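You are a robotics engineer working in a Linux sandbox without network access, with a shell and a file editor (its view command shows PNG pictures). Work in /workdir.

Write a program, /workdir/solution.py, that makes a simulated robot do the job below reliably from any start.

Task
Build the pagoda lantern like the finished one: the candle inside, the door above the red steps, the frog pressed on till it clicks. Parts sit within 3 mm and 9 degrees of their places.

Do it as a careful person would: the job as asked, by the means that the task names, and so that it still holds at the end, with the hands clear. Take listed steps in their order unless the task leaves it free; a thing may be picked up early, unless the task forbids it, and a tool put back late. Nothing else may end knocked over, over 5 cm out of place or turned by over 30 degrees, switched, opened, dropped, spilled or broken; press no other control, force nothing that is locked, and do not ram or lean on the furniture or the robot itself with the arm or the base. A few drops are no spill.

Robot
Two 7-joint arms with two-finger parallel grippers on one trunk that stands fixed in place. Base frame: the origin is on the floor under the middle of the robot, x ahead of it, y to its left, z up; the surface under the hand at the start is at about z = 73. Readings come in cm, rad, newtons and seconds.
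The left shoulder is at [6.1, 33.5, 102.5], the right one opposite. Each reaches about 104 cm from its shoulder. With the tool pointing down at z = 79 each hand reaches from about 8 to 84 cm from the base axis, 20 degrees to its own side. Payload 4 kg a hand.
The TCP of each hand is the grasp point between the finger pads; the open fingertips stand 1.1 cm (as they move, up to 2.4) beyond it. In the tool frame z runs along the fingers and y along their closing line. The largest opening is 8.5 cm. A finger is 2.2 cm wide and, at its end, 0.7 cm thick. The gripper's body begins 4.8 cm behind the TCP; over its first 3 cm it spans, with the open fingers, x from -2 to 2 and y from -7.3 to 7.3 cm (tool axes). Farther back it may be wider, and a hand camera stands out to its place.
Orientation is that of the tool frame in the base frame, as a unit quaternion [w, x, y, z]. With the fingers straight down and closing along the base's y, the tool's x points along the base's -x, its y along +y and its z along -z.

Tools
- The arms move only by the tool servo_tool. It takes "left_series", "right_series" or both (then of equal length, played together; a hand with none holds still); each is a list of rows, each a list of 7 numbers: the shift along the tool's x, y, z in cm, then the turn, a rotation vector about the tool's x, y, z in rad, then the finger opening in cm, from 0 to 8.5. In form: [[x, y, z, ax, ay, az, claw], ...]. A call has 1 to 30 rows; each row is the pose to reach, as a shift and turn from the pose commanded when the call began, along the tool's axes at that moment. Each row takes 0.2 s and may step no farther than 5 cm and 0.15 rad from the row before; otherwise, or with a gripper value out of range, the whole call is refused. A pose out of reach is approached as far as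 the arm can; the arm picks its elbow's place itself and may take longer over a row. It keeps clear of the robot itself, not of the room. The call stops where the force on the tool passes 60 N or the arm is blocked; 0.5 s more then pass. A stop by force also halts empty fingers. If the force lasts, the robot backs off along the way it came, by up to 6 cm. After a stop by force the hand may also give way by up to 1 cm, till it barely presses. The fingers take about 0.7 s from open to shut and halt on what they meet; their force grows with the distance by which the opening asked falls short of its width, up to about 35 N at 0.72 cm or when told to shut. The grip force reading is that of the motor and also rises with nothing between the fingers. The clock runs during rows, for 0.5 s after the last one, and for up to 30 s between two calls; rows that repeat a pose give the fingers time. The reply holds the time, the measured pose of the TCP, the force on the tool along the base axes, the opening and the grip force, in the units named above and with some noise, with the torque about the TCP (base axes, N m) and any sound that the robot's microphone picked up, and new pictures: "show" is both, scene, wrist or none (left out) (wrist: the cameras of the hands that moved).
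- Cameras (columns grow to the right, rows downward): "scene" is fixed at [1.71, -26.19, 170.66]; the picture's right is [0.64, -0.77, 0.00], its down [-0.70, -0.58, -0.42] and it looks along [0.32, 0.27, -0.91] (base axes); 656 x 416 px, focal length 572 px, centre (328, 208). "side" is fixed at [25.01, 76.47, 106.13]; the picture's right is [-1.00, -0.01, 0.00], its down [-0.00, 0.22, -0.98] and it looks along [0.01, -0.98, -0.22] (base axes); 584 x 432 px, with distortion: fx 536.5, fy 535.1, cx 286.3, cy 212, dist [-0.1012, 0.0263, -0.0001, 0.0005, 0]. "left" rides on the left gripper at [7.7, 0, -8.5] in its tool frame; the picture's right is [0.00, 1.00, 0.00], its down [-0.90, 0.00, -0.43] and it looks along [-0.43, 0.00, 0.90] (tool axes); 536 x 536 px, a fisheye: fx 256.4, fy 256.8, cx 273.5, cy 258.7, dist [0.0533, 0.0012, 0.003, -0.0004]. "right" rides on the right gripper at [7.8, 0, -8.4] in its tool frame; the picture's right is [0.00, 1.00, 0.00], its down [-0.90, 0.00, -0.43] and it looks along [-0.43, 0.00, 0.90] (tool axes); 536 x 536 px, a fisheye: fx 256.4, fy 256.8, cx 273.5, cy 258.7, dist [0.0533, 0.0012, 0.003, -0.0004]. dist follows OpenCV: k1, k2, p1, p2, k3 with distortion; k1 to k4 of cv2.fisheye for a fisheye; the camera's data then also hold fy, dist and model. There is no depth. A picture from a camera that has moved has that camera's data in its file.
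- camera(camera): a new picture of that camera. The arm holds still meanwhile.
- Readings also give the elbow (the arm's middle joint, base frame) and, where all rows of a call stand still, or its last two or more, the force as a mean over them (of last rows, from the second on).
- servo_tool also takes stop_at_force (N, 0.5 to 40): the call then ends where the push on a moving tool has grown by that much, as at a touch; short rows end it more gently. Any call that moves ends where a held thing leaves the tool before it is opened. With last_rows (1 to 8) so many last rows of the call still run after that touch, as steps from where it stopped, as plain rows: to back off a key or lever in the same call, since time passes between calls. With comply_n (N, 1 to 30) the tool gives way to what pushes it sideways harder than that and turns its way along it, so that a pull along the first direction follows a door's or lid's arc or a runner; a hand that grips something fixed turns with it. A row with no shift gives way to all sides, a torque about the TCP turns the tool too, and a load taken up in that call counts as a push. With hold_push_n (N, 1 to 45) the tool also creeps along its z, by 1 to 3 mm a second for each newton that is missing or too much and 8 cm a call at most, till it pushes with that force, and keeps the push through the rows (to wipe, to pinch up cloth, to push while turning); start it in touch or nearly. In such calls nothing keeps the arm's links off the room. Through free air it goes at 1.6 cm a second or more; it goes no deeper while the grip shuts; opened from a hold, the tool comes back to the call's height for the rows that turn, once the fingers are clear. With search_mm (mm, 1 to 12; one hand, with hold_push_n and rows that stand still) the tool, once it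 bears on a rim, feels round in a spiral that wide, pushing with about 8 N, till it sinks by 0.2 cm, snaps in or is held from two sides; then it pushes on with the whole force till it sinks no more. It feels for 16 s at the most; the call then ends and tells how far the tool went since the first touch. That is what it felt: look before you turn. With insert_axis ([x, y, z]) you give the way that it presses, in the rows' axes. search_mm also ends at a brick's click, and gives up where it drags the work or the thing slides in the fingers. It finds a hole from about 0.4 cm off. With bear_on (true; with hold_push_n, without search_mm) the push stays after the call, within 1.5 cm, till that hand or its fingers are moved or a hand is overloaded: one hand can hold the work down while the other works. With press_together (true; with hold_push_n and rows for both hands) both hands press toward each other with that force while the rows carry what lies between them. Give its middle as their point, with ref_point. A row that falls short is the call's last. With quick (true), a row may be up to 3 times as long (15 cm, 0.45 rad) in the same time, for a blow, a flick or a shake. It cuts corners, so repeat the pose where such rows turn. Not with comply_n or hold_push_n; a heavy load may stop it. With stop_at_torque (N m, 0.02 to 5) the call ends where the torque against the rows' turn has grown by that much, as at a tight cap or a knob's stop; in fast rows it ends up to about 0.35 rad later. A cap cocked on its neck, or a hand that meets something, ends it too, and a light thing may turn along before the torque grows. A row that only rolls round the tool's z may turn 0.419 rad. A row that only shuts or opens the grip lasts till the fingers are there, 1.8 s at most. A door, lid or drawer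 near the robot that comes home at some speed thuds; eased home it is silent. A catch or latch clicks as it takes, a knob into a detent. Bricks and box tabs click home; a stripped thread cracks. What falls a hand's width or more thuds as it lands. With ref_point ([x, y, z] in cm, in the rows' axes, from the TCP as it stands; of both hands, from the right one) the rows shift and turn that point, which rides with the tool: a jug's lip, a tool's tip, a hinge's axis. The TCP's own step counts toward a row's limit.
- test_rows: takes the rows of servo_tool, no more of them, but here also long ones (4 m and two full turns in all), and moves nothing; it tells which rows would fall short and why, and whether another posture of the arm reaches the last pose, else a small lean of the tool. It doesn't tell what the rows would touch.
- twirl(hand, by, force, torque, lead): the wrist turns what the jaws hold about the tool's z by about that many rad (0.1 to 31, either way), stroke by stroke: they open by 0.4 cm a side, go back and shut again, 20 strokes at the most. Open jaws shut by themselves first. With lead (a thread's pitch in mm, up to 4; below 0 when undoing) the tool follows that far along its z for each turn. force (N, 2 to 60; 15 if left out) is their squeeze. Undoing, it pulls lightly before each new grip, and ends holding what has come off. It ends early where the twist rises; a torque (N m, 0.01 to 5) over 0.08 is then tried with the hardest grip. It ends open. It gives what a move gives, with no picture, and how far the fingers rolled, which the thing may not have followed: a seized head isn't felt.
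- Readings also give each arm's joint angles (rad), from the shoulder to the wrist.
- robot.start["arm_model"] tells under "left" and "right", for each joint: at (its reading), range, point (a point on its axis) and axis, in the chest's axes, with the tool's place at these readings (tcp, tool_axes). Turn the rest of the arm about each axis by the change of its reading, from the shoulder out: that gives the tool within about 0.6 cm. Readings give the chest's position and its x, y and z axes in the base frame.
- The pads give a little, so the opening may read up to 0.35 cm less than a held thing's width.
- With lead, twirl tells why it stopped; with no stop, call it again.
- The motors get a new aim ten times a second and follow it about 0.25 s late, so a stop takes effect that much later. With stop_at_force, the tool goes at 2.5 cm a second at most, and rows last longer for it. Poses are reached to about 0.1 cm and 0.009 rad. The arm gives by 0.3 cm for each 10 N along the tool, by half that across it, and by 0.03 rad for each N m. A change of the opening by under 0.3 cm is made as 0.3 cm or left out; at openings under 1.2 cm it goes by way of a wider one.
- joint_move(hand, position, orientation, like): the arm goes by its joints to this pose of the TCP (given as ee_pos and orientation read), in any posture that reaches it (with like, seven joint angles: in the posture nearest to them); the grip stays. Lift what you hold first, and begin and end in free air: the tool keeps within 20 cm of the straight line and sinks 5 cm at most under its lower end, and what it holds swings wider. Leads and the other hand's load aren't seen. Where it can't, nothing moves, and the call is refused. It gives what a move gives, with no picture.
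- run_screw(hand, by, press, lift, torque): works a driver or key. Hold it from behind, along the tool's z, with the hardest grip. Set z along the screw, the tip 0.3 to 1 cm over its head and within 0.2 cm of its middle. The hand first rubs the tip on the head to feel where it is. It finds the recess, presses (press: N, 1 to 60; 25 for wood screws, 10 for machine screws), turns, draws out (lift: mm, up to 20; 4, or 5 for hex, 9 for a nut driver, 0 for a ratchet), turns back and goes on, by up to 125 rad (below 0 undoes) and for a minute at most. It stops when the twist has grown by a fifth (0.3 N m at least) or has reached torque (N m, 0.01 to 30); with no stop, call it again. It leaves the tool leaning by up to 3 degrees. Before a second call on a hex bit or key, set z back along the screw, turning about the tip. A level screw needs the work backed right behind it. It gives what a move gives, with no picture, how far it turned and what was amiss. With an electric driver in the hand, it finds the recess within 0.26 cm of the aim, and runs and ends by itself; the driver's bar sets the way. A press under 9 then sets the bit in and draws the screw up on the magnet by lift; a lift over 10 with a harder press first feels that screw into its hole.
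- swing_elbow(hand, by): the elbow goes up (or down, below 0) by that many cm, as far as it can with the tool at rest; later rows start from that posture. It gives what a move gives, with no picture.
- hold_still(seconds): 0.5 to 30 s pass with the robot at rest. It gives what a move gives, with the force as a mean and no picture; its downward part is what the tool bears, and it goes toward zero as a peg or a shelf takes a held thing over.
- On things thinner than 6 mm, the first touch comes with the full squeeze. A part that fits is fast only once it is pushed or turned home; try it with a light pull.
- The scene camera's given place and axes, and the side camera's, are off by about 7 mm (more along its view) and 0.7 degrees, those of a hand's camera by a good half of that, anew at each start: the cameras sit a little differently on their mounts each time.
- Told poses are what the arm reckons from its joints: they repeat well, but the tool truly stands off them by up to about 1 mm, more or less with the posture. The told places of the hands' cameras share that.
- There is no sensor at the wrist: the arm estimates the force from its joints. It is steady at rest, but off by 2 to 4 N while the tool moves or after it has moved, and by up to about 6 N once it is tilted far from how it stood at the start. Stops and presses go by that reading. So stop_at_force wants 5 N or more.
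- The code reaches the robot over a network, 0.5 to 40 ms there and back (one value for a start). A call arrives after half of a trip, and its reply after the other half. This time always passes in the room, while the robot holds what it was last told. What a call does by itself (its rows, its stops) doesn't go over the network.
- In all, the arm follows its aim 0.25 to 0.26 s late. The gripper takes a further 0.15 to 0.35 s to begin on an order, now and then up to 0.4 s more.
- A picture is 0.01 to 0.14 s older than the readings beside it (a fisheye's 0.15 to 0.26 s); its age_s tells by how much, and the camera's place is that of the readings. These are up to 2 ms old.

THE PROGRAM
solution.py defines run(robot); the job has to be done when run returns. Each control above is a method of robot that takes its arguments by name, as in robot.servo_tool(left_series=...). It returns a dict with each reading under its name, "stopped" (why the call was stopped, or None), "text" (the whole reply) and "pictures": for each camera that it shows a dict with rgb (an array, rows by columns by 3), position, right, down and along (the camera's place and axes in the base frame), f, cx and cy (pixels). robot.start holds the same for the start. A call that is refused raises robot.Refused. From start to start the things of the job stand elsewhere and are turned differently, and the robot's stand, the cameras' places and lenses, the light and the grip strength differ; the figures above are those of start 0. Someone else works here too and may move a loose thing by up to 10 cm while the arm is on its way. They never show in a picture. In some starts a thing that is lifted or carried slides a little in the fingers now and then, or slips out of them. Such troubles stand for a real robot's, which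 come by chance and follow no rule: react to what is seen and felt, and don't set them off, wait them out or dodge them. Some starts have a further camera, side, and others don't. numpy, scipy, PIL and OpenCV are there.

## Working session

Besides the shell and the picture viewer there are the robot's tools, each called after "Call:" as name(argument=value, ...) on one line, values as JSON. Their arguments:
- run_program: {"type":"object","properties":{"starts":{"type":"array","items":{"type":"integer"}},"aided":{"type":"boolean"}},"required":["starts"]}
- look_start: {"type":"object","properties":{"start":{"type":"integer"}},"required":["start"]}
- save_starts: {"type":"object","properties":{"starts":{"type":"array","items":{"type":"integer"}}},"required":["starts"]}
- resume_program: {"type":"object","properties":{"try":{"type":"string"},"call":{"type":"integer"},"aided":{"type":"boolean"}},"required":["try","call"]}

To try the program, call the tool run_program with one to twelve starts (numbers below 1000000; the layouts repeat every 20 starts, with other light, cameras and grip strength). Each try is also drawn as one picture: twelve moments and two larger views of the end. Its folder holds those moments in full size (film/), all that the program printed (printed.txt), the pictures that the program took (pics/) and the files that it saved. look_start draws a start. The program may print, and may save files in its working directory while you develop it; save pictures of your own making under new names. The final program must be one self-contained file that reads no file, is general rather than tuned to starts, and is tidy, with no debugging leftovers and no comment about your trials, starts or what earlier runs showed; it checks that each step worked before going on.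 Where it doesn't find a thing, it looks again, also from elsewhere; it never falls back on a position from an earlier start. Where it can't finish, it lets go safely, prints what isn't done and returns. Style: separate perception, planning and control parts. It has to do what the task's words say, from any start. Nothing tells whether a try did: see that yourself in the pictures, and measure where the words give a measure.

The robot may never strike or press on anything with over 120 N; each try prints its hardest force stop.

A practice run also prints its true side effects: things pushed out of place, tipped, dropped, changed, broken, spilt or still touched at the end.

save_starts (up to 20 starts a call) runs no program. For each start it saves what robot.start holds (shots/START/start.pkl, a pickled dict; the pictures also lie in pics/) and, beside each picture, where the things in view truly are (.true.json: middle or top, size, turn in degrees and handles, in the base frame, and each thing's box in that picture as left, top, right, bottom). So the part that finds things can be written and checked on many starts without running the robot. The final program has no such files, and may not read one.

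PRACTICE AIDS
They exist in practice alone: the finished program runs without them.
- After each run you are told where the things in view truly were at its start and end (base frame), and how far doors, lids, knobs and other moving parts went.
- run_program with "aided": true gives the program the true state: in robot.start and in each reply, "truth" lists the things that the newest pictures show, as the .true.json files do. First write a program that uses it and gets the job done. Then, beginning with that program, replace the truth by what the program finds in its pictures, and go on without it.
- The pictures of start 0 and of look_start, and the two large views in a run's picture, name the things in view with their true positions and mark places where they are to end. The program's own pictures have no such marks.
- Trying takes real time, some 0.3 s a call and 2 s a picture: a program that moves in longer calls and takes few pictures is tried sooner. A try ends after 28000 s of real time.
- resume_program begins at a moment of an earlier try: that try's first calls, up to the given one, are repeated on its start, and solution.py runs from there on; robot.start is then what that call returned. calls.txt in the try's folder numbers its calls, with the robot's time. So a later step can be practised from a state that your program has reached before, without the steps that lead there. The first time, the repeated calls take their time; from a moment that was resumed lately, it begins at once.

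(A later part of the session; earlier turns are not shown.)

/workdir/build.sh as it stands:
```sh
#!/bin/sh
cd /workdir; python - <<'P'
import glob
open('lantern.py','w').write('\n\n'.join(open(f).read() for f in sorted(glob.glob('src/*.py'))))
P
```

```bash
cd /workdir && cat src/g_task.py
```

```text
# ---------------------------------------------------------------------------------- the job

# Stances high over the table from which the right hand surveys it; the later rounds see behind things.
OUTLOOKS = [[(45, -24, 108, -0.26, -0.26), (42, -4, 108, -0.26, -0.26), (40, 16, 108, -0.26, -0.26)],
            [(50, 5, 108, -1.6, 0), (50, -28, 108, 0.8, 0)],
            [(30, -15, 108, 0, 0), (38, 14, 108, 0.9, -0.2)]]
# Ways to look at a thing from near by: the TCP's height over its foot, its standoff and the pitch.
FROM_ABOVE = (8, 0, 0), (11, 0, 0), (15, 2, 0), (7.5, 2, -0.35)
FROM_ASIDE = (10.5, 6, 0), (10.5, 0, -0.4), (14, 8, 0)
FROM_HIGH = (15, 0, 0), (19, 2, 0), (24, 4, 0)
NUDGES = 0.17 * np.array([(0, 0), (0, 0), (1, 0), (-1, 0), (0, 1), (0, -1), (1, 1), (-1, -1), (1, -1), (-1, 1)])
FROG_BACK = 3.2             # height of the frog's back above its foot
HOVER = 1.5                 # a part this far above its seat is just clear of the peg
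SEATED = 0.33               # a part that stops less than this above its seat has gone over the peg
SURVEYS = 20                # the job is given up after so many fresh beginnings


class Builder:
    """Carries out the job step by step, and checks each step."""

    def __init__(self, robot):
        readings = dict(robot.start)
        self.right, self.left = Arm(robot, 'right', readings), Arm(robot, 'left', readings)
        self.scene = Scene()
        self.holder = self.hold = None      # the arm that holds a part, and how it holds it
        self.shunned = {kind: [] for kind in KINDS}
        self.clicked = False

    def to_do(self):
        """What isn't done yet, in words."""
        steps = [f'the {kind.name} is not in place' for kind in KINDS[self.scene.built:]]
        return steps or ['the frog is not pressed home'] * (not self.clicked)

    def build(self):
        for _ in range(SURVEYS):
            try:
                self.let_go()
                self.survey()
                while self.to_do():
                    if self.scene.built == len(KINDS):
                        self.press_frog()
                    elif not self.add(KINDS[self.scene.built]):
                        break
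            except (Setback, ValueError, cv2.error) as setback:     # the latter two: pictures that admit no fit
                print(f'Setback: {setback}')
            if not self.to_do():
                return

    # ------------------------------------------------------------------ looking

    def arms(self):
        """Both arms, as (cost, arm); the right one is preferred."""
        return [(0, self.right), (4 if self.left.calibrated else 6, self.left)]

    def use(self, arm):
        """Gets the other arm out of the way and this one's camera calibrated. False where this one had to move for that."""
        (self.left if arm is self.right else self.right).park()
        if arm.calibrated:
            return True
        self.calibrate(arm)
        return False

    def calibrate(self, arm, views=()):
        planner, views = Planner(self.scene), list(views)
        stances = planner.calibration_stances(arm)
        for stance in stances:
            if trip := planner.visit(arm, stance):
                arm.travel(trip)
                views.append(arm.look())
        error, matches = calibrate(views, stances[0]) if stances else (None, 0)
        if matches < 60:
            raise Setback(f'the {arm.name} camera sees too little to be calibrated')
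        standing = [(shape, place) for shape, place in self.scene.things() if stands(place)]
        arm.mount_error, arm.calibrated = trim_mount(error, views, standing, self.scene.table), True

    def survey(self):
        """Finds everything anew, from more and more places as long as something is missing."""
        arm, scene, views = self.right, self.scene, []
        self.left.park()
        for stances in OUTLOOKS:
            for stance in stances:
                if trip := next(trips(arm, np.array(stance), partial(overhead, arm.model)), None):
                    arm.travel(trip)
                    views.append(arm.look())
            if not views:
                continue
            scene.survey(views)
            if scene.sample is not None and not arm.calibrated:
                self.calibrate(arm, views)
                views = [view.remounted(arm.mount_error) for view in views]
                scene.survey(views)
            if scene.sample is not None and not scene.missing():
                break
        if scene.sample is None or scene.tower is None:
            raise Setback('the plinth or the finished lantern is not to be seen')
        if scene.trusted is None:
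            scene.trusted = dict(scene.loose)
        if scene.built == 1 and COLUMN in scene.loose:
            self.inspect_plinth()

    def close_views(self, place, ways, count):
        """Yields up to so many views of a thing, each from another side where that can be."""
        planner, yaws = Planner(self.scene), []
        for arm in sorted((self.right, self.left), key=lambda each: each.side * (28 - place[1, 3])):
            lookouts = list(planner.lookouts(arm, place, ways))
            while lookouts and len(yaws) < count:
                lookouts.sort(key=lambda entry: entry[0] + sum(6 * max(1.5 - abs(wrap(entry[1][3] - yaw)), 0) for yaw in yaws))
                stance = lookouts.pop(0)[1]
                self.use(arm)
                if trip := planner.visit(arm, stance):
                    arm.opening = 8.5
                    arm.travel(trip)
                    yaws.append(stance[3])
                    yield arm.look()

    def inspect_plinth(self):
        for view in self.close_views(self.scene.tower, FROM_HIGH, 1):
            if not self.scene.refine_tower(view):
                raise Setback('the plinth is no longer in its place')
            self.scene.tower = face_steps(self.scene.tower, Evidence([view], self.scene.table))

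    def examine(self, kind):
        """Looks from several sides how a part lies. A lost one is sought where it seemed to show, and on the tower."""
        scene = self.scene
        if kind in scene.loose:
            places, reach = [scene.loose[kind]], 2
        else:
            places, reach = [*scene.hints.get(kind, ()), shifted(scene.seat_of(KINDS[scene.built]), UP)], 6
        for place in places:
            scene.loose[kind], middle = place, apply(place, kind.shape.centre)
            views = list(self.close_views(upright([*middle[:2], max(middle[2] - 3, TABLE)], 0), FROM_ASIDE, 4))
            if views and scene.examine(kind, views, reach):
                return
        raise Setback(f'the {kind.name} is not to be seen')

    def find_front(self, kind):
        """Looks closely which way the chamber's door or the frog faces. Returns the views that show it."""
        views = []
        for view in self.close_views(self.scene.loose[kind], *((FROM_ASIDE, 6) if kind is CHAMBER else (FROM_ABOVE, 2))):
            views.append(view)
            if not self.scene.refine(kind, views[-1:]):
                raise Setback(f'the {kind.name} is no longer in its place')
            if self.scene.face(kind, views) and kind is CHAMBER:
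                return views
        return views if kind is FROG else None

    def check_top(self, arm):
        """Returns a view that shows the topmost part sitting right; otherwise that part counts as loose again."""
        kind, view = KINDS[self.scene.built - 1], arm.look()
        sits = self.scene.top_sits(view)
        if sits and kind is CHAMBER:
            sits = self.door_faces_steps()
        if not sits:
            self.scene.built -= not self.clicked
            raise Setback(f'the {kind.name} does not sit as it should')
        return view

    def door_faces_steps(self):
        """False where near views of the tower plainly show the door on another side than the steps."""
        seat, views = self.scene.seat_of(CHAMBER), []
        for view in self.close_views(seat, FROM_ASIDE, 3):
            views.append(view)
            place, margin = face_door(seat, Evidence(views, self.scene.table))
            if margin > PLAIN_DOOR:
                return place[:3, 0] @ seat[:3, 0] > 0.5
        return True

    # ------------------------------------------------------------------ moving parts

    def add(self, kind):
        """Puts the next part on the tower. False where something had to be moved on the table instead."""
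        if self.scene.is_doubtful(kind):
            self.examine(kind)
        transfer = None
        if stands(self.scene.loose[kind]) and len(self.shunned[kind]) < 2:
            views = self.find_front(kind) if kind.symmetry > QUARTER else []
            transfer = views is not None and self.approach(kind, Planner.seats, views)
        if not transfer:
            self.restand(kind)
            return False
        self.pick(kind, transfer, 0.2)
        self.carry(transfer)
        transfer.arm.snapped = False
        self.seat(transfer.target)
        self.release()
        self.scene.built += 1
        self.clicked = kind is FROG and transfer.arm.snapped
        self.check_top(transfer.arm)
        print(f'The {kind.name} is in place.')
        return True

    def restand(self, kind):
        """Stands a part on an open spot of the table. Where no hand can, gets it into the open or its neighbours away."""
        if self.move_aside(kind, Planner.free_places) or self.move_aside(kind, Planner.free_places_as_it_lies) or self.push(kind):
            self.shunned[kind].clear()
            return
        loose = self.scene.loose
        gaps = {other: np.linalg.norm((place - loose[kind])[:3, 3]) - other.shape.radius for other, place in loose.items()}
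        for other in sorted(gaps, key=gaps.get):
            if other is not kind and gaps[other] < kind.shape.radius + 4:
                if self.scene.is_doubtful(other):
                    self.examine(other)
                if self.move_aside(other, Planner.free_places):
                    return
        raise Setback(f'no hand gets at the {kind.name}')

    def move_aside(self, kind, targets):
        """Takes a part to an open spot of the table. False where there's no way to."""
        if transfer := self.approach(kind, targets):
            print(f'Moving the {kind.name} to an open spot.')
            self.pick(kind, transfer, 1.3)
            self.carry(transfer)
            self.set_down(transfer.target)
        return bool(transfer)

    def push(self, kind):
        """Pushes a part gently toward the open with the shut fingertips. False where there's no way to."""
        while way := Planner(self.scene, kind).push(self.arms()):
            arm, trip, start, goal = way
            if self.use(arm):
                print(f'Pushing the {kind.name} into the open.')
                self.scene.trusted.pop(kind, None)
                arm.opening = 0
                arm.travel(trip)
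                if not arm.feel(start, 1.5):
                    arm.feel(goal, 0.5)
                    arm.move(arm.stance() + unit(start - goal), 0.5)
                return True
        return False

    def approach(self, kind, targets, views=()):
        """Plans a part's transfer and brings the open hand over it, where it checks the plan by a close look."""
        for _ in range(4):
            transfer = Planner(self.scene, kind).transfer(self.arms(), targets, self.shunned[kind])
            if transfer is None:
                return None
            arm, before = transfer.arm, self.scene.loose[kind]
            if not self.use(arm):
                continue
            arm.opening = transfer.grasp.opening
            arm.travel(transfer.trip)
            view = arm.look()
            if not self.scene.refine(kind, [view]) or self.scene.has_changed(view):
                raise Setback(f'things round the {kind.name} are no longer in their places')
            if kind is FROG and targets is Planner.seats:
                views = [*views, view] if np.linalg.norm((self.scene.loose[kind] - before)[:3, 3]) < 0.6 else [view]
                self.scene.face(kind, views)
            change = np.linalg.inv(before) @ self.scene.loose[kind]
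            if np.linalg.norm(change[:3, 3]) < 0.6 and np.linalg.norm(turn_vector(change)) < 0.2:
                return transfer
        raise Setback(f'the {kind.name} keeps showing in other places')

    def pick(self, kind, transfer, shortfall):
        """Takes the part, also where the fingers meet something up to that far before their aim."""
        arm, grasp, place = transfer.arm, transfer.grasp, self.scene.loose[kind]
        stance = stance_of(place @ grasp.pose)
        arm.settle(raised(stance, LOOK - 1))
        if not self.scene.shows(kind, arm.look()):
            raise Setback(f'the {kind.name} is no longer in its place')
        self.shunned[kind].append((arm, stance))
        self.scene.trusted.pop(kind, None)
        if not arm.feel(stance, 1.5):
            arm.settle(stance)
        elif arm.stance()[2] > stance[2] + shortfall:
            raise Setback(f'the hand met something on its way to the {kind.name}')
        else:
            arm.move(raised(arm.stance(), 0.15))
        if abs(arm.grip(grasp.width - 0.8) - grasp.width + 0.05) > 0.35:
            raise Setback(f'the fingers did not close on the {kind.name} as they should')
        self.holder, self.hold = arm, Hold(kind, grasp.width, place, arm.look(), self.scene.table)
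        del self.scene.loose[kind]
        self.shunned[kind].pop()

    def carry(self, transfer):
        """Brings the held part to just above its target."""
        way = transfer.way
        start = self.holder.stance(way[0, 3])
        goal = raised(stance_of(transfer.target @ np.linalg.inv(self.hold.pose), way[-1, 3]), ARRIVE)
        lifted = np.array([*start[:2], max(way[0, 2], start[2] + 1), *start[3:]])
        self.holder.follow([np.array([start, lifted]), np.vstack([lifted, way[1:]]), np.array([way[-1], goal])], 2.5)

    def aim(self, target):
        """Looks at the held part and the tower. Returns the seat, turned like the target, and the stance that fills it."""
        kind, view = self.hold.kind, self.holder.look()
        if not self.hold.update(view):
            raise Setback(f'the {kind.name} has shifted too much in the fingers')
        if not self.scene.refine_tower(view, [(kind.shape, view.tool @ self.hold.pose)]):
            raise Setback('the tower is no longer in its place')
        seat = shifted(self.scene.seat_of(kind), self.scene.plumb())
        seat = seat @ upright((0, 0, 0), kind.nearest_turn(yaw_of(np.linalg.inv(seat) @ target)))
        return seat, self.hold.stance_for(seat)

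    def seat(self, target):
        """Lowers the held part over its peg; where it lands on top instead, looks again and feels round."""
        arm, name = self.holder, self.hold.kind.name
        seat, stance = self.aim(target)
        arm.settle(raised(stance, ARRIVE - 0.5))
        for nudge in NUDGES:
            if arm.feel(raised(stance, HOVER), 1.5):        # the part has slid lower than it last showed
                arm.move(raised(arm.stance(), 0.5))
            seat, stance = self.aim(target)
            stance[:2] += turn(UP * yaw_of(seat))[:2, :2] @ nudge
            arm.settle(raised(stance, HOVER))
            if not arm.feel(raised(stance, -0.8), 0.25, 5):
                raise Setback(f'the {name} met no seat')
            if (arm.tool() @ self.hold.pose)[2, 3] - seat[2, 3] < SEATED:
                return
            arm.move(raised(stance, HOVER), 1.0)
        raise Setback(f'the {name} does not go onto its seat')

    def set_down(self, place):
        """Lowers the held part till it touches, at about that place, and lets it go."""
        self.holder.feel(raised(self.hold.stance_for(place), -1.5), 0.5, 5)
        self.release()

    def release(self):
        arm = self.holder
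        arm.grip(self.hold.width + 1.2)
        self.holder = self.hold = None
        arm.rise(LOOK + 1)
        self.level(arm, 0.45)

    def level(self, arm, pitch):
        """Brings a hand upright that leans by more than that, since a bent wrist keeps it from rising."""
        if abs(arm.stance()[4]) > pitch and self.scene.table is not None:
            arm.follow(Planner(self.scene).way_upright(arm))

    # ------------------------------------------------------------------ the frog

    def reach_frog(self):
        """Brings an open hand over the frog on the tower. Returns the arm and its grasp, in the frog's frame."""
        for _ in range(3):
            if way := Planner(self.scene).over_frog(self.arms()):
                arm, trip, grasp = way
                if self.use(arm):
                    arm.opening = 8.5
                    arm.travel(trip)
                    return arm, grasp
        raise Setback('no hand reaches the frog')

    def turn_frog(self, arm, grasp, by):
        """Turns the frog on its stud."""
        start, goal = (stance_of(self.scene.seat_of(FROG) @ upright(0.1 * UP, half * by) @ grasp) for half in (-0.5, 0.5))
        arm.opening = FROG.width + 1.8
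        arm.settle(raised(start, LOOK - 1))
        if arm.feel(start, 1.5):
            raise Setback('the hand met something on its way to the frog')
        arm.settle(start)
        arm.grip(FROG.width - 0.8)
        arm.settle(goal)
        arm.grip(FROG.width + 1.2)
        arm.rise(LOOK)

    def straighten_frog(self):
        """Makes the frog face the front, which has to be before the click. Ends as reach_frog does."""
        for _ in range(6):
            views = list(self.close_views(self.scene.seat_of(FROG), FROM_ABOVE, 2))
            arm, grasp = self.reach_frog()
            views.append(self.check_top(arm))
            seat = self.scene.seat_of(FROG)
            askew = yaw_of(np.linalg.inv(seat) @ face_frog(seat, Evidence(views, self.scene.table)))
            if abs(askew) < 0.07:
                return arm, grasp
            self.turn_frog(arm, grasp, np.clip(-askew, -0.9, 0.9))
        raise Setback('the frog does not turn to the front')

    def press_frog(self):
        """Presses on the frog's back with the shut fingertips till it clicks."""
        arm, grasp = self.straighten_frog()
        stance = stance_of(self.scene.seat_of(FROG) @ grasp_pose(*stance_of(grasp)[3:], FROG_BACK, 0, 0))
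        arm.grip(0)
        arm.settle(raised(stance, 1.5))
        arm.snapped = False
        if arm.feel(raised(stance, -1.2), 0.25) and not arm.snapped:
            arm.press(50, 0.6)
        self.clicked = arm.snapped
        arm.rise(LOOK - 2)
        arm.grip(8.5)
        self.check_top(arm)
        if not self.clicked:
            raise Setback('the frog has not clicked')
        print('The frog has clicked.')

    # ------------------------------------------------------------------ letting go

    def put_aside(self):
        """Sets the held part down on an open spot; where there's no way to one, on what is below it."""
        arm = self.holder
        arm.rise(3)
        if way := Planner(self.scene, self.hold.kind).way_aside(arm, self.hold):
            arm.follow(way[0], 2.5)
            self.set_down(way[1])
        else:
            place = arm.tool() @ self.hold.pose
            self.set_down(self.hold.kind.shape.resting(place[:3, :3], [*apply(place, self.hold.kind.shape.centre * UP)[:2], TABLE]))

    def let_go(self):
        """Sets down what a hand holds, and lifts both hands clear of everything."""
        if self.holder and self.holder.read('grip_width') > self.hold.width - 0.6:
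            self.put_aside()
        self.holder = self.hold = None
        for arm in (self.right, self.left):
            if 0 < arm.opening < arm.read('grip_width') - 0.2:
                arm.grip(arm.read('grip_width') + 1.2)
            arm.rise(LOOK)
            self.level(arm, 0.2)
            arm.rise(np.inf)
            arm.opening = 8.5

    def finish(self):
        """Leaves the hands empty and clear of the work."""
        for _ in range(3):
            try:
                self.let_go()
                self.right.park()
                self.left.park()
                return
            except Setback as setback:
                print(f'Setback: {setback}')


def run(robot):
    builder = Builder(robot)
    try:
        builder.build()
    finally:
        builder.finish()
        print(f'Not done: {"; ".join(builder.to_do())}.' if builder.to_do() else 'The lantern is finished.')
```

```bash
cd /workdir && ./build.sh && cat dev/hooks.py dev/rec.py && cat dev/stucktest.py && ls dev
```

```text
"""Own faults, to exercise the recovery code (development only)."""
import numpy as np, json, os
def attach(L,R):
    cfg=json.load(open('/workdir/dev/hooks.json'))
    rng=np.random.default_rng(abs(int(sum(R.start['right_ee_pos'])*1000+R.start['pictures']['right']['f']*1e4)))
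    if not hasattr(L,'_h'): L._h=dict(carry=L.Builder.carry,seats=L.Planner.seats,face=L.face_frog)
    H=L._h; L.Builder.carry=H['carry']; L.Planner.seats=H['seats']
    if cfg.get('frog'):
        off=np.radians(rng.choice(cfg['frog']))
        def seats(p,g): return [(c,t@L.upright((0,0,0),off*(p.kind is L.FROG))) for c,t in H['seats'](p,g)]
        L.Planner.seats=seats; L.FROG_SYM=None
        nt=L.FROG.nearest_turn; L.FROG.nearest_turn=lambda yaw: off
        L.say('HOOK frog off',np.degrees(off))
    if cfg.get('drop'):
        todo={L.KINDS[i] for i in rng.choice(cfg['kinds'],cfg['drop'],replace=False)}
        def carry(b,tr):
            k=b.hold.kind
            if k not in todo or tr.target[2,3]<74: return H['carry'](b,tr)
            todo.discard(k); arm=b.holder; way=tr.way; start=arm.stance(way[0,3])
            lifted=np.array([*start[:2],max(way[0,2],start[2]+1),*start[3:]])
            n=max(2,int(len(way)*rng.uniform(*cfg['share']))); legs=[np.array([start,lifted]),np.vstack([lifted,way[1:n]])]
            arm.follow(legs,2.5)
            tilt=rng.choice(cfg['tilt'])
            if tilt:
                s=arm.stance(); s[2]+=3; arm.move(s); s[4]=tilt
                try: arm.move(s)
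                except L.Setback: pass
            L.print(f'HOOK drop {k.name} {arm.stance().round(1)}')
            arm.grip(b.hold.width+2); arm.robot.hold_still(seconds=.5); b.holder=b.hold=None
            raise L.Setback('dropped')
        L.Builder.carry=carry
"""Recorder, replay and logging around the real program (development only)."""
import pickle, time, glob, os, traceback, numpy as np, cv2
from data import NAMES, truepose
np.set_printoptions(precision=2,suppress=True,linewidth=220)
def pack(r):
    r=dict(r); r['pictures']={c:{**p,'rgb':cv2.imencode('.png',p['rgb'])[1]} for c,p in (r.get('pictures') or {}).items()}; return r
def unpack(r):
    r=dict(r); r['pictures']={c:{**p,'rgb':cv2.imdecode(p['rgb'],1)} for c,p in r['pictures'].items()}; return r
class Recorder:
    def __init__(s,robot):
        s.robot=robot; s.start=robot.start; s.Refused=robot.Refused; s.log=[('start',{},pack(robot.start))]; s.truth={}; s.note(robot.start)
    def note(s,r):
        for t in r.get('truth') or []: s.truth[t['name']]=t
        s.last=r
    def __getattr__(s,name):
        def call(**a):
            try: r=getattr(s.robot,name)(**a)
            except s.Refused as e: s.log.append((name,a,str(e))); raise
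            s.log.append((name,a,pack(r))); s.note(r); return r
        return call
    def n(s): return len(s.log)-1
class End(BaseException): pass
class Replay:
    class Refused(Exception): pass
    def __init__(s,run,until=1e9):
        s.rec=pickle.load(open(glob.glob(f'/workdir/runs/{run}/log.pkl')[0],'rb')); s.start=unpack(s.rec[0][2]); s.i=0; s.until=until
    def __getattr__(s,name):
        def call(**a):
            s.i+=1
            if s.i>=len(s.rec) or s.i>s.until: raise End()
            while s.rec[s.i][0]!=name:
                if name=='camera' or s.rec[s.i][0]=='joint_move':
                    s.i+=1
                    if s.i>=len(s.rec): raise End()
                else:
                    s.i-=1; j=s.i
                    while j and (s.rec[j][0]=='camera' or isinstance(s.rec[j][2],str)): j-=1
                    return {**unpack(s.rec[j][2]),'stopped':None}
            r=s.rec[s.i][2]
            if isinstance(r,str): raise s.Refused(r)
            return unpack(r)
        return call
def views(run,L):
    """All views of a run with the final calibration: list of (call, hand, View, truth)."""
    rec=pickle.load(open(glob.glob(f'/workdir/runs/{run}/log.pkl')[0],'rb')); mounts=pickle.load(open(glob.glob(f'/workdir/runs/{run}/mounts.pkl')[0],'rb')); last=rec[0][2]; out={}; M={'left':[],'right':[]}
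    for i,(name,a,r) in enumerate(rec):
        if name=='camera':
            h=a['camera']; T=L.pose(last[h+'_ee_pos'],L.Rotation.from_quat(np.roll(last[h+'_orientation'],-1)).as_matrix())
            C=L.camera_pose(r['pictures'][h]); M[h].append(np.linalg.inv(T)@C); T=C@np.linalg.inv(L.squared(np.mean(M[h],0)))
            v=L.View(unpack(r)['pictures'][h],mounts[h],T,min(max(last[h+'_grip_width'],0),8.5)); v.truth={t['name']:t for t in r.get('truth') or []}; v.hand=h; out[i]=v
        elif not isinstance(r,str): last=r
    return out
def run(L,robot,save=True):
    R=Recorder(robot); import logs; B=logs.attach(L,R,save); t=time.time(); import hooks; hooks.attach(L,R)
    try: L.run(R)
    except Exception: traceback.print_exc(file=__import__('sys').stdout)
    finally:
        print('calls',R.n(),'cpu',round(time.process_time()),'real',round(time.time()-t))
        if save:
            pickle.dump(R.log,open('log.pkl','wb')); pickle.dump({a.name:a.mount_error for a in (B[0].left,B[0].right)},open('mounts.pkl','wb'))
import sys,pickle,time; sys.path[:0]=['/workdir','/workdir/dev']
import lantern as L, numpy as np
from plantest import FakeArm, scene_of
def solve(sc,k,arms):
    A=[(0,arms[0]),(5,arms[1])]; steps=''
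    for _ in range(5):
        p=L.Planner(sc,k)
        if L.stands(sc.loose[k]) and p.transfer(A,L.Planner.seats,[]): return steps+'S'
        if p.transfer(A,L.Planner.free_places,[]): return steps+'U'
        if t:=p.transfer(A,L.Planner.free_places_as_it_lies,[]): sc.loose[k]=t.target; steps+='m'; continue
        if w:=p.push(A):
            d=L.unit(w[3]-w[2])[:3]*L.PUSH; P=L.shifted(sc.loose[k],d); sc.loose[k]=P; steps+='p'; continue
        return steps+'X'
    return steps+'L'
if __name__=='__main__':
  if ':' in sys.argv[1]:
    from stuck import case
    for a in sys.argv[1:]:
        sc,k,arms=case(a); t=time.time(); print(a,solve(sc,k,arms),round(time.time()-t))
  else:
    seed=int(sys.argv[1]); rng=np.random.default_rng(seed); t0=time.time(); out=[]
    while time.time()-t0<float(sys.argv[2]):
        n=rng.integers(20); st=pickle.load(open(f'/workdir/shots/{n}/start.pkl','rb')); sc=scene_of(n); arms=[FakeArm(h,st) for h in('right','left')]
        i=rng.integers(1,9); k=L.KINDS[i]; src=sc.loose[k][:3,3]
        for j in range(1,i): del sc.loose[L.KINDS[j]]
        sc.built=i; G=L.Ground(sc,k,0.0)
        for _ in range(200):
            spot=src+(sc.tower[:3,3]-src)*rng.uniform(0.1,1)+[*rng.normal(0,4,2),0]; spot[2]=73
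            tilt=rng.choice([0,*k.lying]); P=k.shape.resting(L.turn(L.UP*rng.uniform(0,7))@k.rotations([tilt])[0],spot); pts=L.apply(P,L.part_points(k))
            if (G.heights[G.cells(pts)]<=73).all() and sc.table.inset(spot)>2: break
        else: continue
        sc.loose[k]=P; r=solve(sc,k,arms); out.append(r)
        if r not in 'SU': print(n,k.name,tilt,spot.round(1),'tower %.1f'%np.linalg.norm(spot-sc.tower[:3,3]),'sample %.1f'%np.linalg.norm(spot-sc.sample[:3,3]),r,flush=True)
    from collections import Counter; print(Counter(out))
__pycache__
agtest.py
base.py
bias.py
calib.py
calls.py
caltrue.py
calz.py
cam.py
cams9.pkl
candlepics.py
col.pkl
colors.py
data.py
draw.py
ed.py
exam.py
examall.py
fix0.pkl
frogreach.py
frogtop.py
geo.py
holdtest.py
hometest.py
hooks.json
hooks.py
judge.py
lantern_v12.py
lantern_v15.py
lantern_v16.py
lantern_v21.py
lantern_v22.py
logs.py
mont.py
mounts9.pkl
p12.py
p13.py
p14.py
p15.py
p16.py
p17.py
p18.py
p19.py
p20.py
p21.py
p22.py
p23.py
plantest.py
rec.py
replay.py
resttest.py
slips.py
sptest.py
stuck.py
stucktest.py
survtest.py
t206.py
t41.py
t69.py
trimtest.py
truemounts.pkl
tune.py
under.py
wrapper.py
```

Call:
run_program(starts=[240,242,246,250,254,258], aided=true)

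```text
start 240: the program ran to its end; ended at 909 s after 534 calls; force stops 0; side effects: none; picture: runs/024_start240/film.png
truly, at the start (base frame, cm): lantern plinth middle [48.3, -18.0, 74.8], turned 159.0 degrees; lantern column middle [35.0, -14.2, 75.7], turned -100.0 degrees; lantern floor middle [29.8, 2.1, 74.5], turned -177.0 degrees; red candle middle [34.8, -5.6, 74.2], turned -150.0 degrees; lantern chamber middle [53.5, -32.6, 76.2], turned 142.0 degrees; large lantern roof middle [43.2, 7.8, 75.3], turned -89.0 degrees; upper lantern storey middle [26.5, 15.4, 75.0], turned 145.0 degrees; small lantern roof middle [33.6, -31.9, 75.1], turned -95.0 degrees; frog finial middle [21.6, 5.2, 74.6], turned -178.0 degrees; finished pagoda lantern middle [57.7, 2.0, 86.9], turned -90.0 degrees; bamboo tray middle [40.0, 29.5, 73.9], turned -90.0 degrees
truly, at the end (base frame, cm): lantern plinth middle [48.3, -18.0, 74.9], turned 159.0 degrees; lantern column middle [48.3, -18.0, 78.3], turned -111.0 degrees; lantern floor middle [48.3, -18.0, 81.5], turned 159.0 degrees; red candle middle [48.3, -18.0, 83.5], turned 27.0 degrees; lantern chamber middle [48.3, -18.0, 85.5], turned 159.0 degrees; large lantern roof middle [48.3, -18.0, 90.0], turned -112.0 degrees; upper lantern storey middle [48.3, -18.0, 93.3], turned 159.0 degrees; small lantern roof middle [48.4, -18.1, 96.3], turned -21.0 degrees; frog finial middle [48.4, -18.1, 99.1], turned 157.0 degrees; bamboo tray middle [40.0, 29.5, 73.9], turned -90.0 degrees
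66 HOOK drop floor [37.8 -6.7 82.5 -0.1 -0.6]
68 dropped
135 HOOK drop candle [ 45.7 -15.7  91.    0.1  -0.7]
137 dropped
167 Moving the candle to an open spot.
202 Moving the candle to an open spot.
239 Moving the candle to an open spot.
372 HOOK drop small roof [ 41.5 -24.5 101.   -0.2   0.4]
374 dropped
403 Moving the small roof to an open spot.
534 The lantern is finished.
calls 534 cpu 87 real 826

start 242: the program ran to its end; ended at 1123 s after 605 calls; force stops 0; side effects: none; picture: runs/024_start242/film.png
truly, at the start (base frame, cm): lantern plinth middle [58.5, -3.5, 74.8], turned -35.0 degrees; lantern column middle [52.4, 9.3, 75.7], turned -62.0 degrees; lantern floor middle [39.6, -9.4, 74.5], turned 149.0 degrees; red candle middle [28.8, 11.9, 74.2], turned 99.0 degrees; lantern chamber middle [41.3, 0.3, 76.2], turned 15.0 degrees; large lantern roof middle [42.8, 23.5, 75.3], turned -95.0 degrees; upper lantern storey middle [31.1, 26.0, 75.0], turned -16.0 degrees; small lantern roof middle [49.8, -19.0, 75.1], turned -89.0 degrees; frog finial middle [62.8, -17.6, 74.6], turned -85.0 degrees; finished pagoda lantern middle [62.7, 17.0, 86.9], turned -90.0 degrees
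truly, at the end (base frame, cm): lantern plinth middle [58.5, -3.5, 74.9], turned -35.0 degrees; lantern column middle [58.5, -3.5, 78.3], turned -126.0 degrees; lantern floor middle [58.6, -3.4, 81.5], turned 144.0 degrees; red candle middle [58.6, -3.4, 83.5], turned 92.0 degrees; lantern chamber middle [58.6, -3.4, 85.5], turned -36.0 degrees; large lantern roof middle [58.5, -3.5, 90.0], turned -125.0 degrees; upper lantern storey middle [58.6, -3.4, 93.3], turned -35.0 degrees; small lantern roof middle [58.5, -3.4, 96.3], turned -125.0 degrees; frog finial middle [60.6, 10.1, 74.5], turned 22.0 degrees; bamboo tray middle [45.0, 44.5, 73.9], turned -90.0 degrees
84 HOOK drop candle [52.7  5.2 85.4  0.4 -0.7]
86 dropped
139 HOOK drop chamber [49.4 -1.5 89.1 -0.2 -0.7]
141 dropped
165 Moving the chamber to an open spot.
309 HOOK drop frog [ 61.5 -13.4 101.4   0.4  -0.6]
311 dropped
352 no hand gets at the frog
370 no hand gets at the frog
385 no hand gets at the frog
404 no hand gets at the frog
416 the frog is not to be seen
424 the frog is not to be seen
442 no hand gets at the frog
461 no hand gets at the frog
480 no hand gets at the frog
499 no hand gets at the frog
518 no hand gets at the frog
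537 no hand gets at the frog
553 no hand gets at the frog
568 no hand gets at the frog
583 no hand gets at the frog
602 no hand gets at the frog
605 Not done: the frog is not in place.
calls 605 cpu 148 real 987

start 246: the program ran to its end; ended at 948 s after 546 calls; force stops 0; side effects: none; picture: runs/024_start246/film.png
truly, at the start (base frame, cm): lantern plinth middle [51.8, -11.0, 74.8], turned 14.0 degrees; lantern column middle [36.2, -15.5, 75.7], turned -53.0 degrees; lantern floor middle [39.5, -5.0, 74.5], turned 83.0 degrees; red candle middle [30.0, -7.7, 74.2], turned -162.0 degrees; lantern chamber middle [26.7, -21.5, 76.2], turned -7.0 degrees; large lantern roof middle [36.6, 11.4, 75.3], turned -97.0 degrees; upper lantern storey middle [25.0, 13.6, 75.0], turned -119.0 degrees; small lantern roof middle [37.7, -26.4, 75.1], turned -72.0 degrees; frog finial middle [24.4, -2.9, 74.6], turned 7.0 degrees; finished pagoda lantern middle [57.7, 12.0, 86.9], turned -90.0 degrees
truly, at the end (base frame, cm): lantern plinth middle [51.8, -10.9, 74.8], turned 14.0 degrees; lantern column middle [51.9, -10.9, 78.3], turned -77.0 degrees; lantern floor middle [51.8, -10.8, 81.5], turned 104.0 degrees; red candle middle [51.9, -10.9, 83.5], turned -155.0 degrees; lantern chamber middle [51.8, -10.9, 85.5], turned 14.0 degrees; large lantern roof middle [51.9, -10.9, 90.0], turned -76.0 degrees; upper lantern storey middle [51.9, -10.8, 93.3], turned 104.0 degrees; small lantern roof middle [51.9, -10.8, 96.3], turned -76.0 degrees; frog finial middle [51.9, -10.8, 99.1], turned 15.0 degrees; bamboo tray middle [40.0, 39.5, 73.9], turned -90.0 degrees
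97 HOOK drop chamber [ 47.6 -12.7  93.6   0.2  -0.7]
99 dropped
122 Moving the chamber to an open spot.
161 Moving the chamber to an open spot.
201 Moving the chamber to an open spot.
297 HOOK drop storey [38.9  0.8 85.6  1.4  0.4]
299 dropped
322 Pushing the storey into the open.
359 Moving the storey to an open spot.
430 HOOK drop small roof [ 45.7 -14.1 100.6   0.2  -0. ]
432 dropped
546 The lantern is finished.
calls 546 cpu 96 real 872

start 250: the program ran to its end; ended at 1056 s after 628 calls; force stops 0; side effects: none; picture: runs/024_start250/film.png
truly, at the start (base frame, cm): lantern plinth middle [62.9, -7.7, 74.8], turned -30.0 degrees; lantern column middle [49.8, 6.3, 75.7], turned -114.0 degrees; lantern floor middle [48.5, 16.5, 74.5], turned -163.0 degrees; red candle middle [40.0, -8.9, 74.2], turned -31.0 degrees; lantern chamber middle [56.3, -23.0, 76.2], turned 178.0 degrees; large lantern roof middle [60.1, 11.7, 75.3], turned -86.0 degrees; upper lantern storey middle [47.5, -7.9, 75.0], turned -104.0 degrees; small lantern roof middle [56.9, -32.5, 75.1], turned -110.0 degrees; frog finial middle [46.1, -23.3, 74.6], turned 65.0 degrees; finished pagoda lantern middle [72.7, 7.0, 86.9], turned -90.0 degrees; bamboo tray middle [55.0, 34.5, 73.9], turned -90.0 degrees
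truly, at the end (base frame, cm): lantern plinth middle [62.9, -7.7, 74.9], turned -30.0 degrees; lantern column middle [62.9, -7.6, 78.3], turned -120.0 degrees; lantern floor middle [62.9, -7.6, 81.5], turned 150.0 degrees; red candle middle [62.9, -7.5, 83.5], turned -32.0 degrees; lantern chamber middle [63.0, -7.6, 85.5], turned -30.0 degrees; large lantern roof middle [63.0, -7.7, 90.0], turned -119.0 degrees; upper lantern storey middle [63.0, -7.6, 93.3], turned -29.0 degrees; small lantern roof middle [62.9, -7.6, 96.3], turned -119.0 degrees; frog finial middle [62.9, -7.6, 99.1], turned -30.0 degrees
99 HOOK drop chamber [ 59.7 -14.9  88.2   1.4  -0. ]
101 dropped
143 Pushing the chamber into the open.
175 Moving the chamber to an open spot.
210 Moving the chamber to an open spot.
258 stopped in row 10 (right hand): the held thing left the tool; the commanded
290 stopped in row 5 (right hand): the held thing left the tool; the commanded 
363 HOOK drop storey [54.7 -7.8 97.6 -0.4 -0.6]
365 dropped
389 Moving the storey to an open spot.
481 HOOK drop frog [ 54.9 -15.1  99.1  -1.2  -0.6]
483 dropped
511 Moving the frog to an open spot.
628 The lantern is finished.
calls 628 cpu 118 real 967

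start 254: the program ran to its end; ended at 2133 s after 998 calls; force stops 0; side effects: lantern storey broken; picture: runs/024_start254/film.png
truly, at the start (base frame, cm): lantern plinth middle [56.8, -1.0, 74.8], turned 132.0 degrees; lantern column middle [32.1, -0.4, 75.7], turned 137.0 degrees; lantern floor middle [30.3, 24.7, 74.5], turned -68.0 degrees; red candle middle [29.4, -13.9, 74.2], turned 118.0 degrees; lantern chamber middle [37.2, -14.7, 76.2], turned 76.0 degrees; large lantern roof middle [45.5, 20.2, 75.3], turned -69.0 degrees; upper lantern storey middle [43.6, -3.8, 75.0], turned 170.0 degrees; small lantern roof middle [58.3, -22.3, 75.1], turned -116.0 degrees; frog finial middle [40.7, 7.2, 74.6], turned 168.0 degrees; finished pagoda lantern middle [62.7, 17.0, 86.9], turned -90.0 degrees; bamboo tray middle [45.0, 44.5, 73.9], turned -90.0 degrees
truly, at the end (base frame, cm): lantern plinth middle [56.9, -1.0, 74.9], turned 132.0 degrees; lantern column middle [56.8, -1.0, 78.3], turned -48.0 degrees; lantern floor middle [56.8, -1.0, 81.5], turned -48.0 degrees; red candle middle [56.8, -1.1, 83.5], turned 130.0 degrees; lantern chamber middle [56.8, -1.0, 85.5], turned 132.0 degrees; large lantern roof middle [56.8, -1.1, 90.0], turned -48.0 degrees; upper lantern storey middle [-823.3, 829.5, -6000.5], turned -43.0 degrees; small lantern roof middle [58.3, -22.3, 75.1], turned -116.0 degrees; frog finial middle [40.7, 7.2, 74.6], turned 168.0 degrees; bamboo tray middle [45.0, 44.5, 73.9], turned -90.0 degrees
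38 HOOK drop column [53.2 -0.9 85.3  0.8 -0.6]
40 dropped
66 Moving the column to an open spot.
183 HOOK drop chamber [50.8 -5.1 91.7  2.   0.4]
185 dropped
218 Moving the chamber to an open spot.
321 HOOK drop storey [ 54.5  -1.6 100.1  -0.7  -0.6]
323 dropped
365 things round the storey are no longer in their places
410 Moving the storey to an open spot.
414 the fingers did not close on the storey as they should
462 Moving the storey to an open spot.
468 the fingers did not close on the storey as they should
511 things round the storey are no longer in their places
554 things round the storey are no longer in their places
598 Moving the storey to an open spot.
602 the fingers did not close on the storey as they should
646 things round the storey are no longer in their places
688 things round the storey are no longer in their places
732 Moving the storey to an open spot.
735 the storey is no longer in its place
778 things round the storey are no longer in their places
823 things round the storey are no longer in their places
866 things round the storey are no longer in their places
909 things round the storey are no longer in their places
952 things round the storey are no longer in their places
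996 things round the storey are no longer in their places
998 Not done: the storey is not in place; the small roof is not in place; the f
calls 998 cpu 266 real 1708

start 258: the program ran to its end; ended at 2196 s after 1109 calls; force stops 0; side effects: lantern top broken; picture: runs/024_start258/film.png
truly, at the start (base frame, cm): lantern plinth middle [58.9, -18.0, 74.8], turned -14.0 degrees; lantern column middle [64.1, -4.2, 75.7], turned -114.0 degrees; lantern floor middle [36.5, 16.5, 74.5], turned -34.0 degrees; red candle middle [46.9, -5.9, 74.2], turned -28.0 degrees; lantern chamber middle [48.1, -31.8, 76.2], turned 113.0 degrees; large lantern roof middle [53.1, 6.1, 75.3], turned -70.0 degrees; upper lantern storey middle [48.2, -14.6, 75.0], turned 108.0 degrees; small lantern roof middle [63.1, -31.3, 75.1], turned -81.0 degrees; frog finial middle [41.1, -23.2, 74.6], turned 114.0 degrees; finished pagoda lantern middle [67.7, 7.0, 86.9], turned -90.0 degrees
truly, at the end (base frame, cm): lantern plinth middle [59.0, -18.1, 74.9], turned -14.0 degrees; lantern column middle [59.0, -18.1, 78.3], turned -103.0 degrees; lantern floor middle [59.0, -18.1, 81.5], turned -10.0 degrees; red candle middle [59.0, -18.2, 83.5], turned -30.0 degrees; lantern chamber middle [59.0, -18.1, 85.5], turned -11.0 degrees; large lantern roof middle [59.0, -18.1, 90.0], turned -104.0 degrees; upper lantern storey middle [59.0, -18.1, 93.3], turned 75.0 degrees; small lantern roof middle [-821.7, 918.3, -6000.9], turned -65.0 degrees; frog finial middle [41.1, -23.2, 74.6], turned 114.0 degrees; bamboo tray middle [50.0, 34.5, 73.9], turned -90.0 degrees
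44 HOOK drop column [62.8 -7.6 81.8  1.2  0.4]
46 dropped
78 Moving the column to an open spot.
222 HOOK drop large roof [ 58.2 -14.6  95.2  -0.2  -0. ]
224 dropped
309 HOOK drop small roof [ 60.5 -22.4 104.6  -0.1  -0.7]
311 dropped
361 the small roof is not to be seen
413 the left camera sees too little to be calibrated
450 the small roof is not to be seen
490 the small roof is not to be seen
541 the left camera sees too little to be calibrated
598 the left camera sees too little to be calibrated
655 the left camera sees too little to be calibrated
711 the left camera sees too little to be calibrated
752 the small roof is not to be seen
808 the left camera sees too little to be calibrated
865 the left camera sees too little to be calibrated
912 the left camera sees too little to be calibrated
952 the small roof is not to be seen
1008 the left camera sees too little to be calibrated
1060 the small roof is not to be seen
1106 the left camera sees too little to be calibrated
1109 Not done: the small roof is not in place; the frog is not in place.
calls 1109 cpu 264 real 1778
```

```bash
cd /workdir && echo '{}' > dev/hooks.json && cat dev/calls.py && cd dev && python calls.py 024_start258 361 415 | cut -c1-200
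```

```text
import sys,pickle,glob,numpy as np
sys.path[:0]=['/workdir/dev','/workdir']
import lantern as L
np.set_printoptions(precision=2,suppress=True,linewidth=250)
log=pickle.load(open(glob.glob(f'/workdir/runs/{sys.argv[1]}/log.pkl')[0],'rb')); a,b=map(int,sys.argv[2:4]); J=len(sys.argv)>4
for i in range(a,min(b+1,len(log))):
    n,k,r=log[i]
    h='left' if 'left_series' in k or 'left' in (k.get('hand'),k.get('camera')) else 'right'
    if isinstance(r,str): print(i,n,h,'REFUSED',r); continue
    if n=='camera': print(i,'camera',h); continue
    T=L.pose(r[h+'_ee_pos'],L.Rotation.from_quat(np.roll(r[h+'_orientation'],-1)).as_matrix()); s=L.stance_of(T); rows=k.get(h+'_series',[])
    print(i,h[0],n[:5],len(rows),'t%.1f'%r['t'],s[:3],np.degrees([*s[3:],np.arcsin(T[2,1])]).round(1),'F',np.array(r[h+'_ft_force']).round(1),'w',r[h+'_grip_width'],rows and round(rows[-1][6],2),r[h+'_grip_force'],k.get('stop_at_force',''),(r['stopped'] or '')[:70],r.get('heard') or '',np.array(r[h+'_joint angles']) if J else '')
361 camera right
362 r servo 3 t621.1 [ 63.21 -22.31 110.03] [135.    0.    0.1] F [-1.9 -0.6  0. ] w 8.52 8.5 0.0    
363 r servo 12 t624.0 [ 55.64 -22.99 110.06] [-138.    -6.3    0. ] F [-2.2  0.7 -0.5] w 8.52 8.5 0.0    
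364 r servo 12 t627.1 [ 48.13 -23.69 110.03] [-51.2 -12.3   0.1] F [-1.6  2.1 -1.5] w 8.52 8.5 0.1    
365 r servo 8 t629.2 [ 45.04 -24.04 107.99] [-14.8 -15.   -0. ] F [-1.8  2.1 -1.5] w 8.52 8.5 0.0    
366 camera right
367 r servo 11 t631.9 [ 42.01  -3.98 108.  ] [-15.  -14.9  -0.1] F [ 0.   2.  -2.7] w 8.52 8.5 0.1    
368 camera right
369 r servo 11 t634.7 [ 39.98  15.97 107.92] [-15.  -14.9  -0.1] F [-1.9  1.4 -1.1] w 8.52 8.5 0.1    
370 camera right
371 r servo 16 t640.2 [ 49.99   4.99 108.01] [-91.6  -0.2   0. ] F [-2.   0.4 -0.9] w 8.52 8.5 0.1    
372 camera right
373 r servo 14 t643.6 [ 49.98  -8.27 109.95] [179.1   0.1  -0.3] F [-1.1  0.7 -0.5] w 8.52 8.5 0.0    
374 r servo 12 t646.5 [ 50.08 -21.36 110.  ] [90.6 -0.1 -0.2] F [-0.5  0.1 -0.1] w 8.52 8.5 0.1    
375 r servo 9 t648.8 [ 50.04 -27.93 107.95] [45.9 -0.1  0.2] F [-0.3 -0.1 -0.7] w 8.52 8.5 0.1    
376 camera right
377 r servo 14 t655.3 [ 44.46 -24.32 110.02] [133.6   0.2   0.2] F [-1.7  0.2 -1.7] w 8.52 8.5 0.1    
378 r servo 12 t658.2 [ 38.86 -20.73 109.98] [-138.5   -0.    -0.3] F [-1.8 -0.1 -0.2] w 8.52 8.5 0.1    
379 r servo 12 t661.1 [ 33.29 -17.04 110.04] [-51.3  -0.   -0.1] F [-0.9 -0.1 -0.4] w 8.52 8.5 0.0    
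380 r servo 10 t663.6 [ 29.97 -15.   108.07] [ 0.1 -0.   0. ] F [-1.3  0.7 -1.4] w 8.52 8.5 0.0    
381 camera right
382 r servo 8 t665.8 [ 42.06  -8.04 117.97] [-2.2  0.2 -0.1] F [-1.1 -0.3 -1.2] w 8.52 8.5 0.0    
383 r joint 0 t667.8 [ 42.01  -8.04 117.96] [-15.1   0.2  -0.1] F [-1.3  0.1 -0.5] w 8.52 [] 0.1    
384 r servo 4 t669.1 [ 42.    -8.02 109.97] [-14.9   0.    0.2] F [-1.1  0.9  0.1] w 8.52 8.5 0.1    
385 r servo 13 t672.2 [ 37.97  14.01 107.96] [ 51.3 -11.3  -0.2] F [-0.7  0.4 -0.9] w 8.52 8.5 0.1    
386 camera right
387 r servo 14 t680.0 [51.81 -9.45 87.67] [-38.2  -0.5   0.2] F [-0.5  0.9 -1.3] w 8.52 8.5 0.1    
388 r servo 4 t681.3 [ 52.82 -11.17  87.03] [-44.9   0.1  -0. ] F [-1.   1.8 -1. ] w 8.52 8.5 0.0    
389 camera right
390 r servo 13 t684.5 [58.47 -8.84 87.03] [-90.    0.1  -0.1] F [-0.8  1.   0.2] w 8.52 8.5 0.1    
391 camera right
392 r servo 15 t688.2 [ 50.41 -19.88  92.91] [0.1 0.1 0. ] F [-1.6 -0.1 -0.5] w 8.52 8.5 0.0    
393 r servo 4 t689.5 [ 50.47 -19.85  87.  ] [-0.1 -0.1 -0.1] F [-2.   0.1 -1.2] w 8.52 8.5 0.0    
394 camera right
395 r servo 20 t694.1 [ 29.82 -49.94 110.02] [-52.1  -0.1   0.1] F [-0.2  1.  -0.9] w 8.52 8.5 0.0    
396 l servo 15 t697.8 [43.27 12.66 98.9 ] [-0.3  0.2  0.2] F [-1.7  0.  -1.7] w 8.52 8.5 0.0    
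397 camera left
398 l servo 9 t700.3 [ 41.93   8.03 117.95] [-6.3 -0.2  0.1] F [ 0.7  0.5 -2.8] w 8.52 8.5 0.1    
399 l joint 0 t703.8 [ 41.97   7.96 117.97] [39.5  0.1  0. ] F [ 0.8  0.8 -2.1] w 8.52 [] 0.1    
400 l servo 4 t705.1 [ 42.04   7.99 109.94] [39.5 -0.   0.1] F [-0.2  0.4 -0.9] w 8.52 8.5 0.0    
401 l servo 12 t708.1 [43.25 12.64 86.  ] [ 0.  19.9 -0.2] F [-0.4  1.7 -2.1] w 8.52 8.5 0.1    
402 camera left
403 l servo 7 t710.0 [43.25 12.72 88.08] [  0.2 -20.   -0.2] F [ 0.  -1.  -1.2] w 8.52 8.5 0.1    
404 camera left
405 l servo 13 t713.2 [43.31 12.76 85.96] [90.2 -0.4 -0.1] F [ 0.  -1.1 -2.2] w 8.52 8.5 0.0    
406 l servo 1 t713.9 [43.28 12.75 85.97] [90.1  0.2 -0.1] F [-0.6 -0.4 -2.4] w 8.52 8.5 0.0    
407 camera left
408 l servo 13 t717.1 [43.2  12.7  86.01] [179.8  -0.1   0. ] F [-0.1 -0.4 -2.5] w 8.52 8.5 0.1    
409 l servo 1 t717.8 [43.21 12.69 86.01] [179.9  -0.1   0. ] F [-0.3  0.2 -2.8] w 8.52 8.5 0.0    
410 camera left
411 l servo 13 t720.9 [43.25 12.73 92.06] [89.7  0.1 -0.2] F [ 0.1 -1.  -1.9] w 8.52 8.5 0.1    
412 l servo 1 t721.6 [43.24 12.7  92.06] [89.9  0.1 -0.1] F [ 0.  -1.  -1.9] w 8.52 8.5 0.1    
413 camera left
414 l servo 3 t723.9 [43.28 12.7  98.05] [89.9  0.1 -0.2] F [ 0.2 -0.2 -2.5] w 8.52 8.5 0.0    
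415 l servo 5 t725.4 [ 43.28  12.58 110.03] [90.3 -0.1  0.1] F [ 0.2 -0.8 -1.9] w 8.52 8.5 0.2    
```

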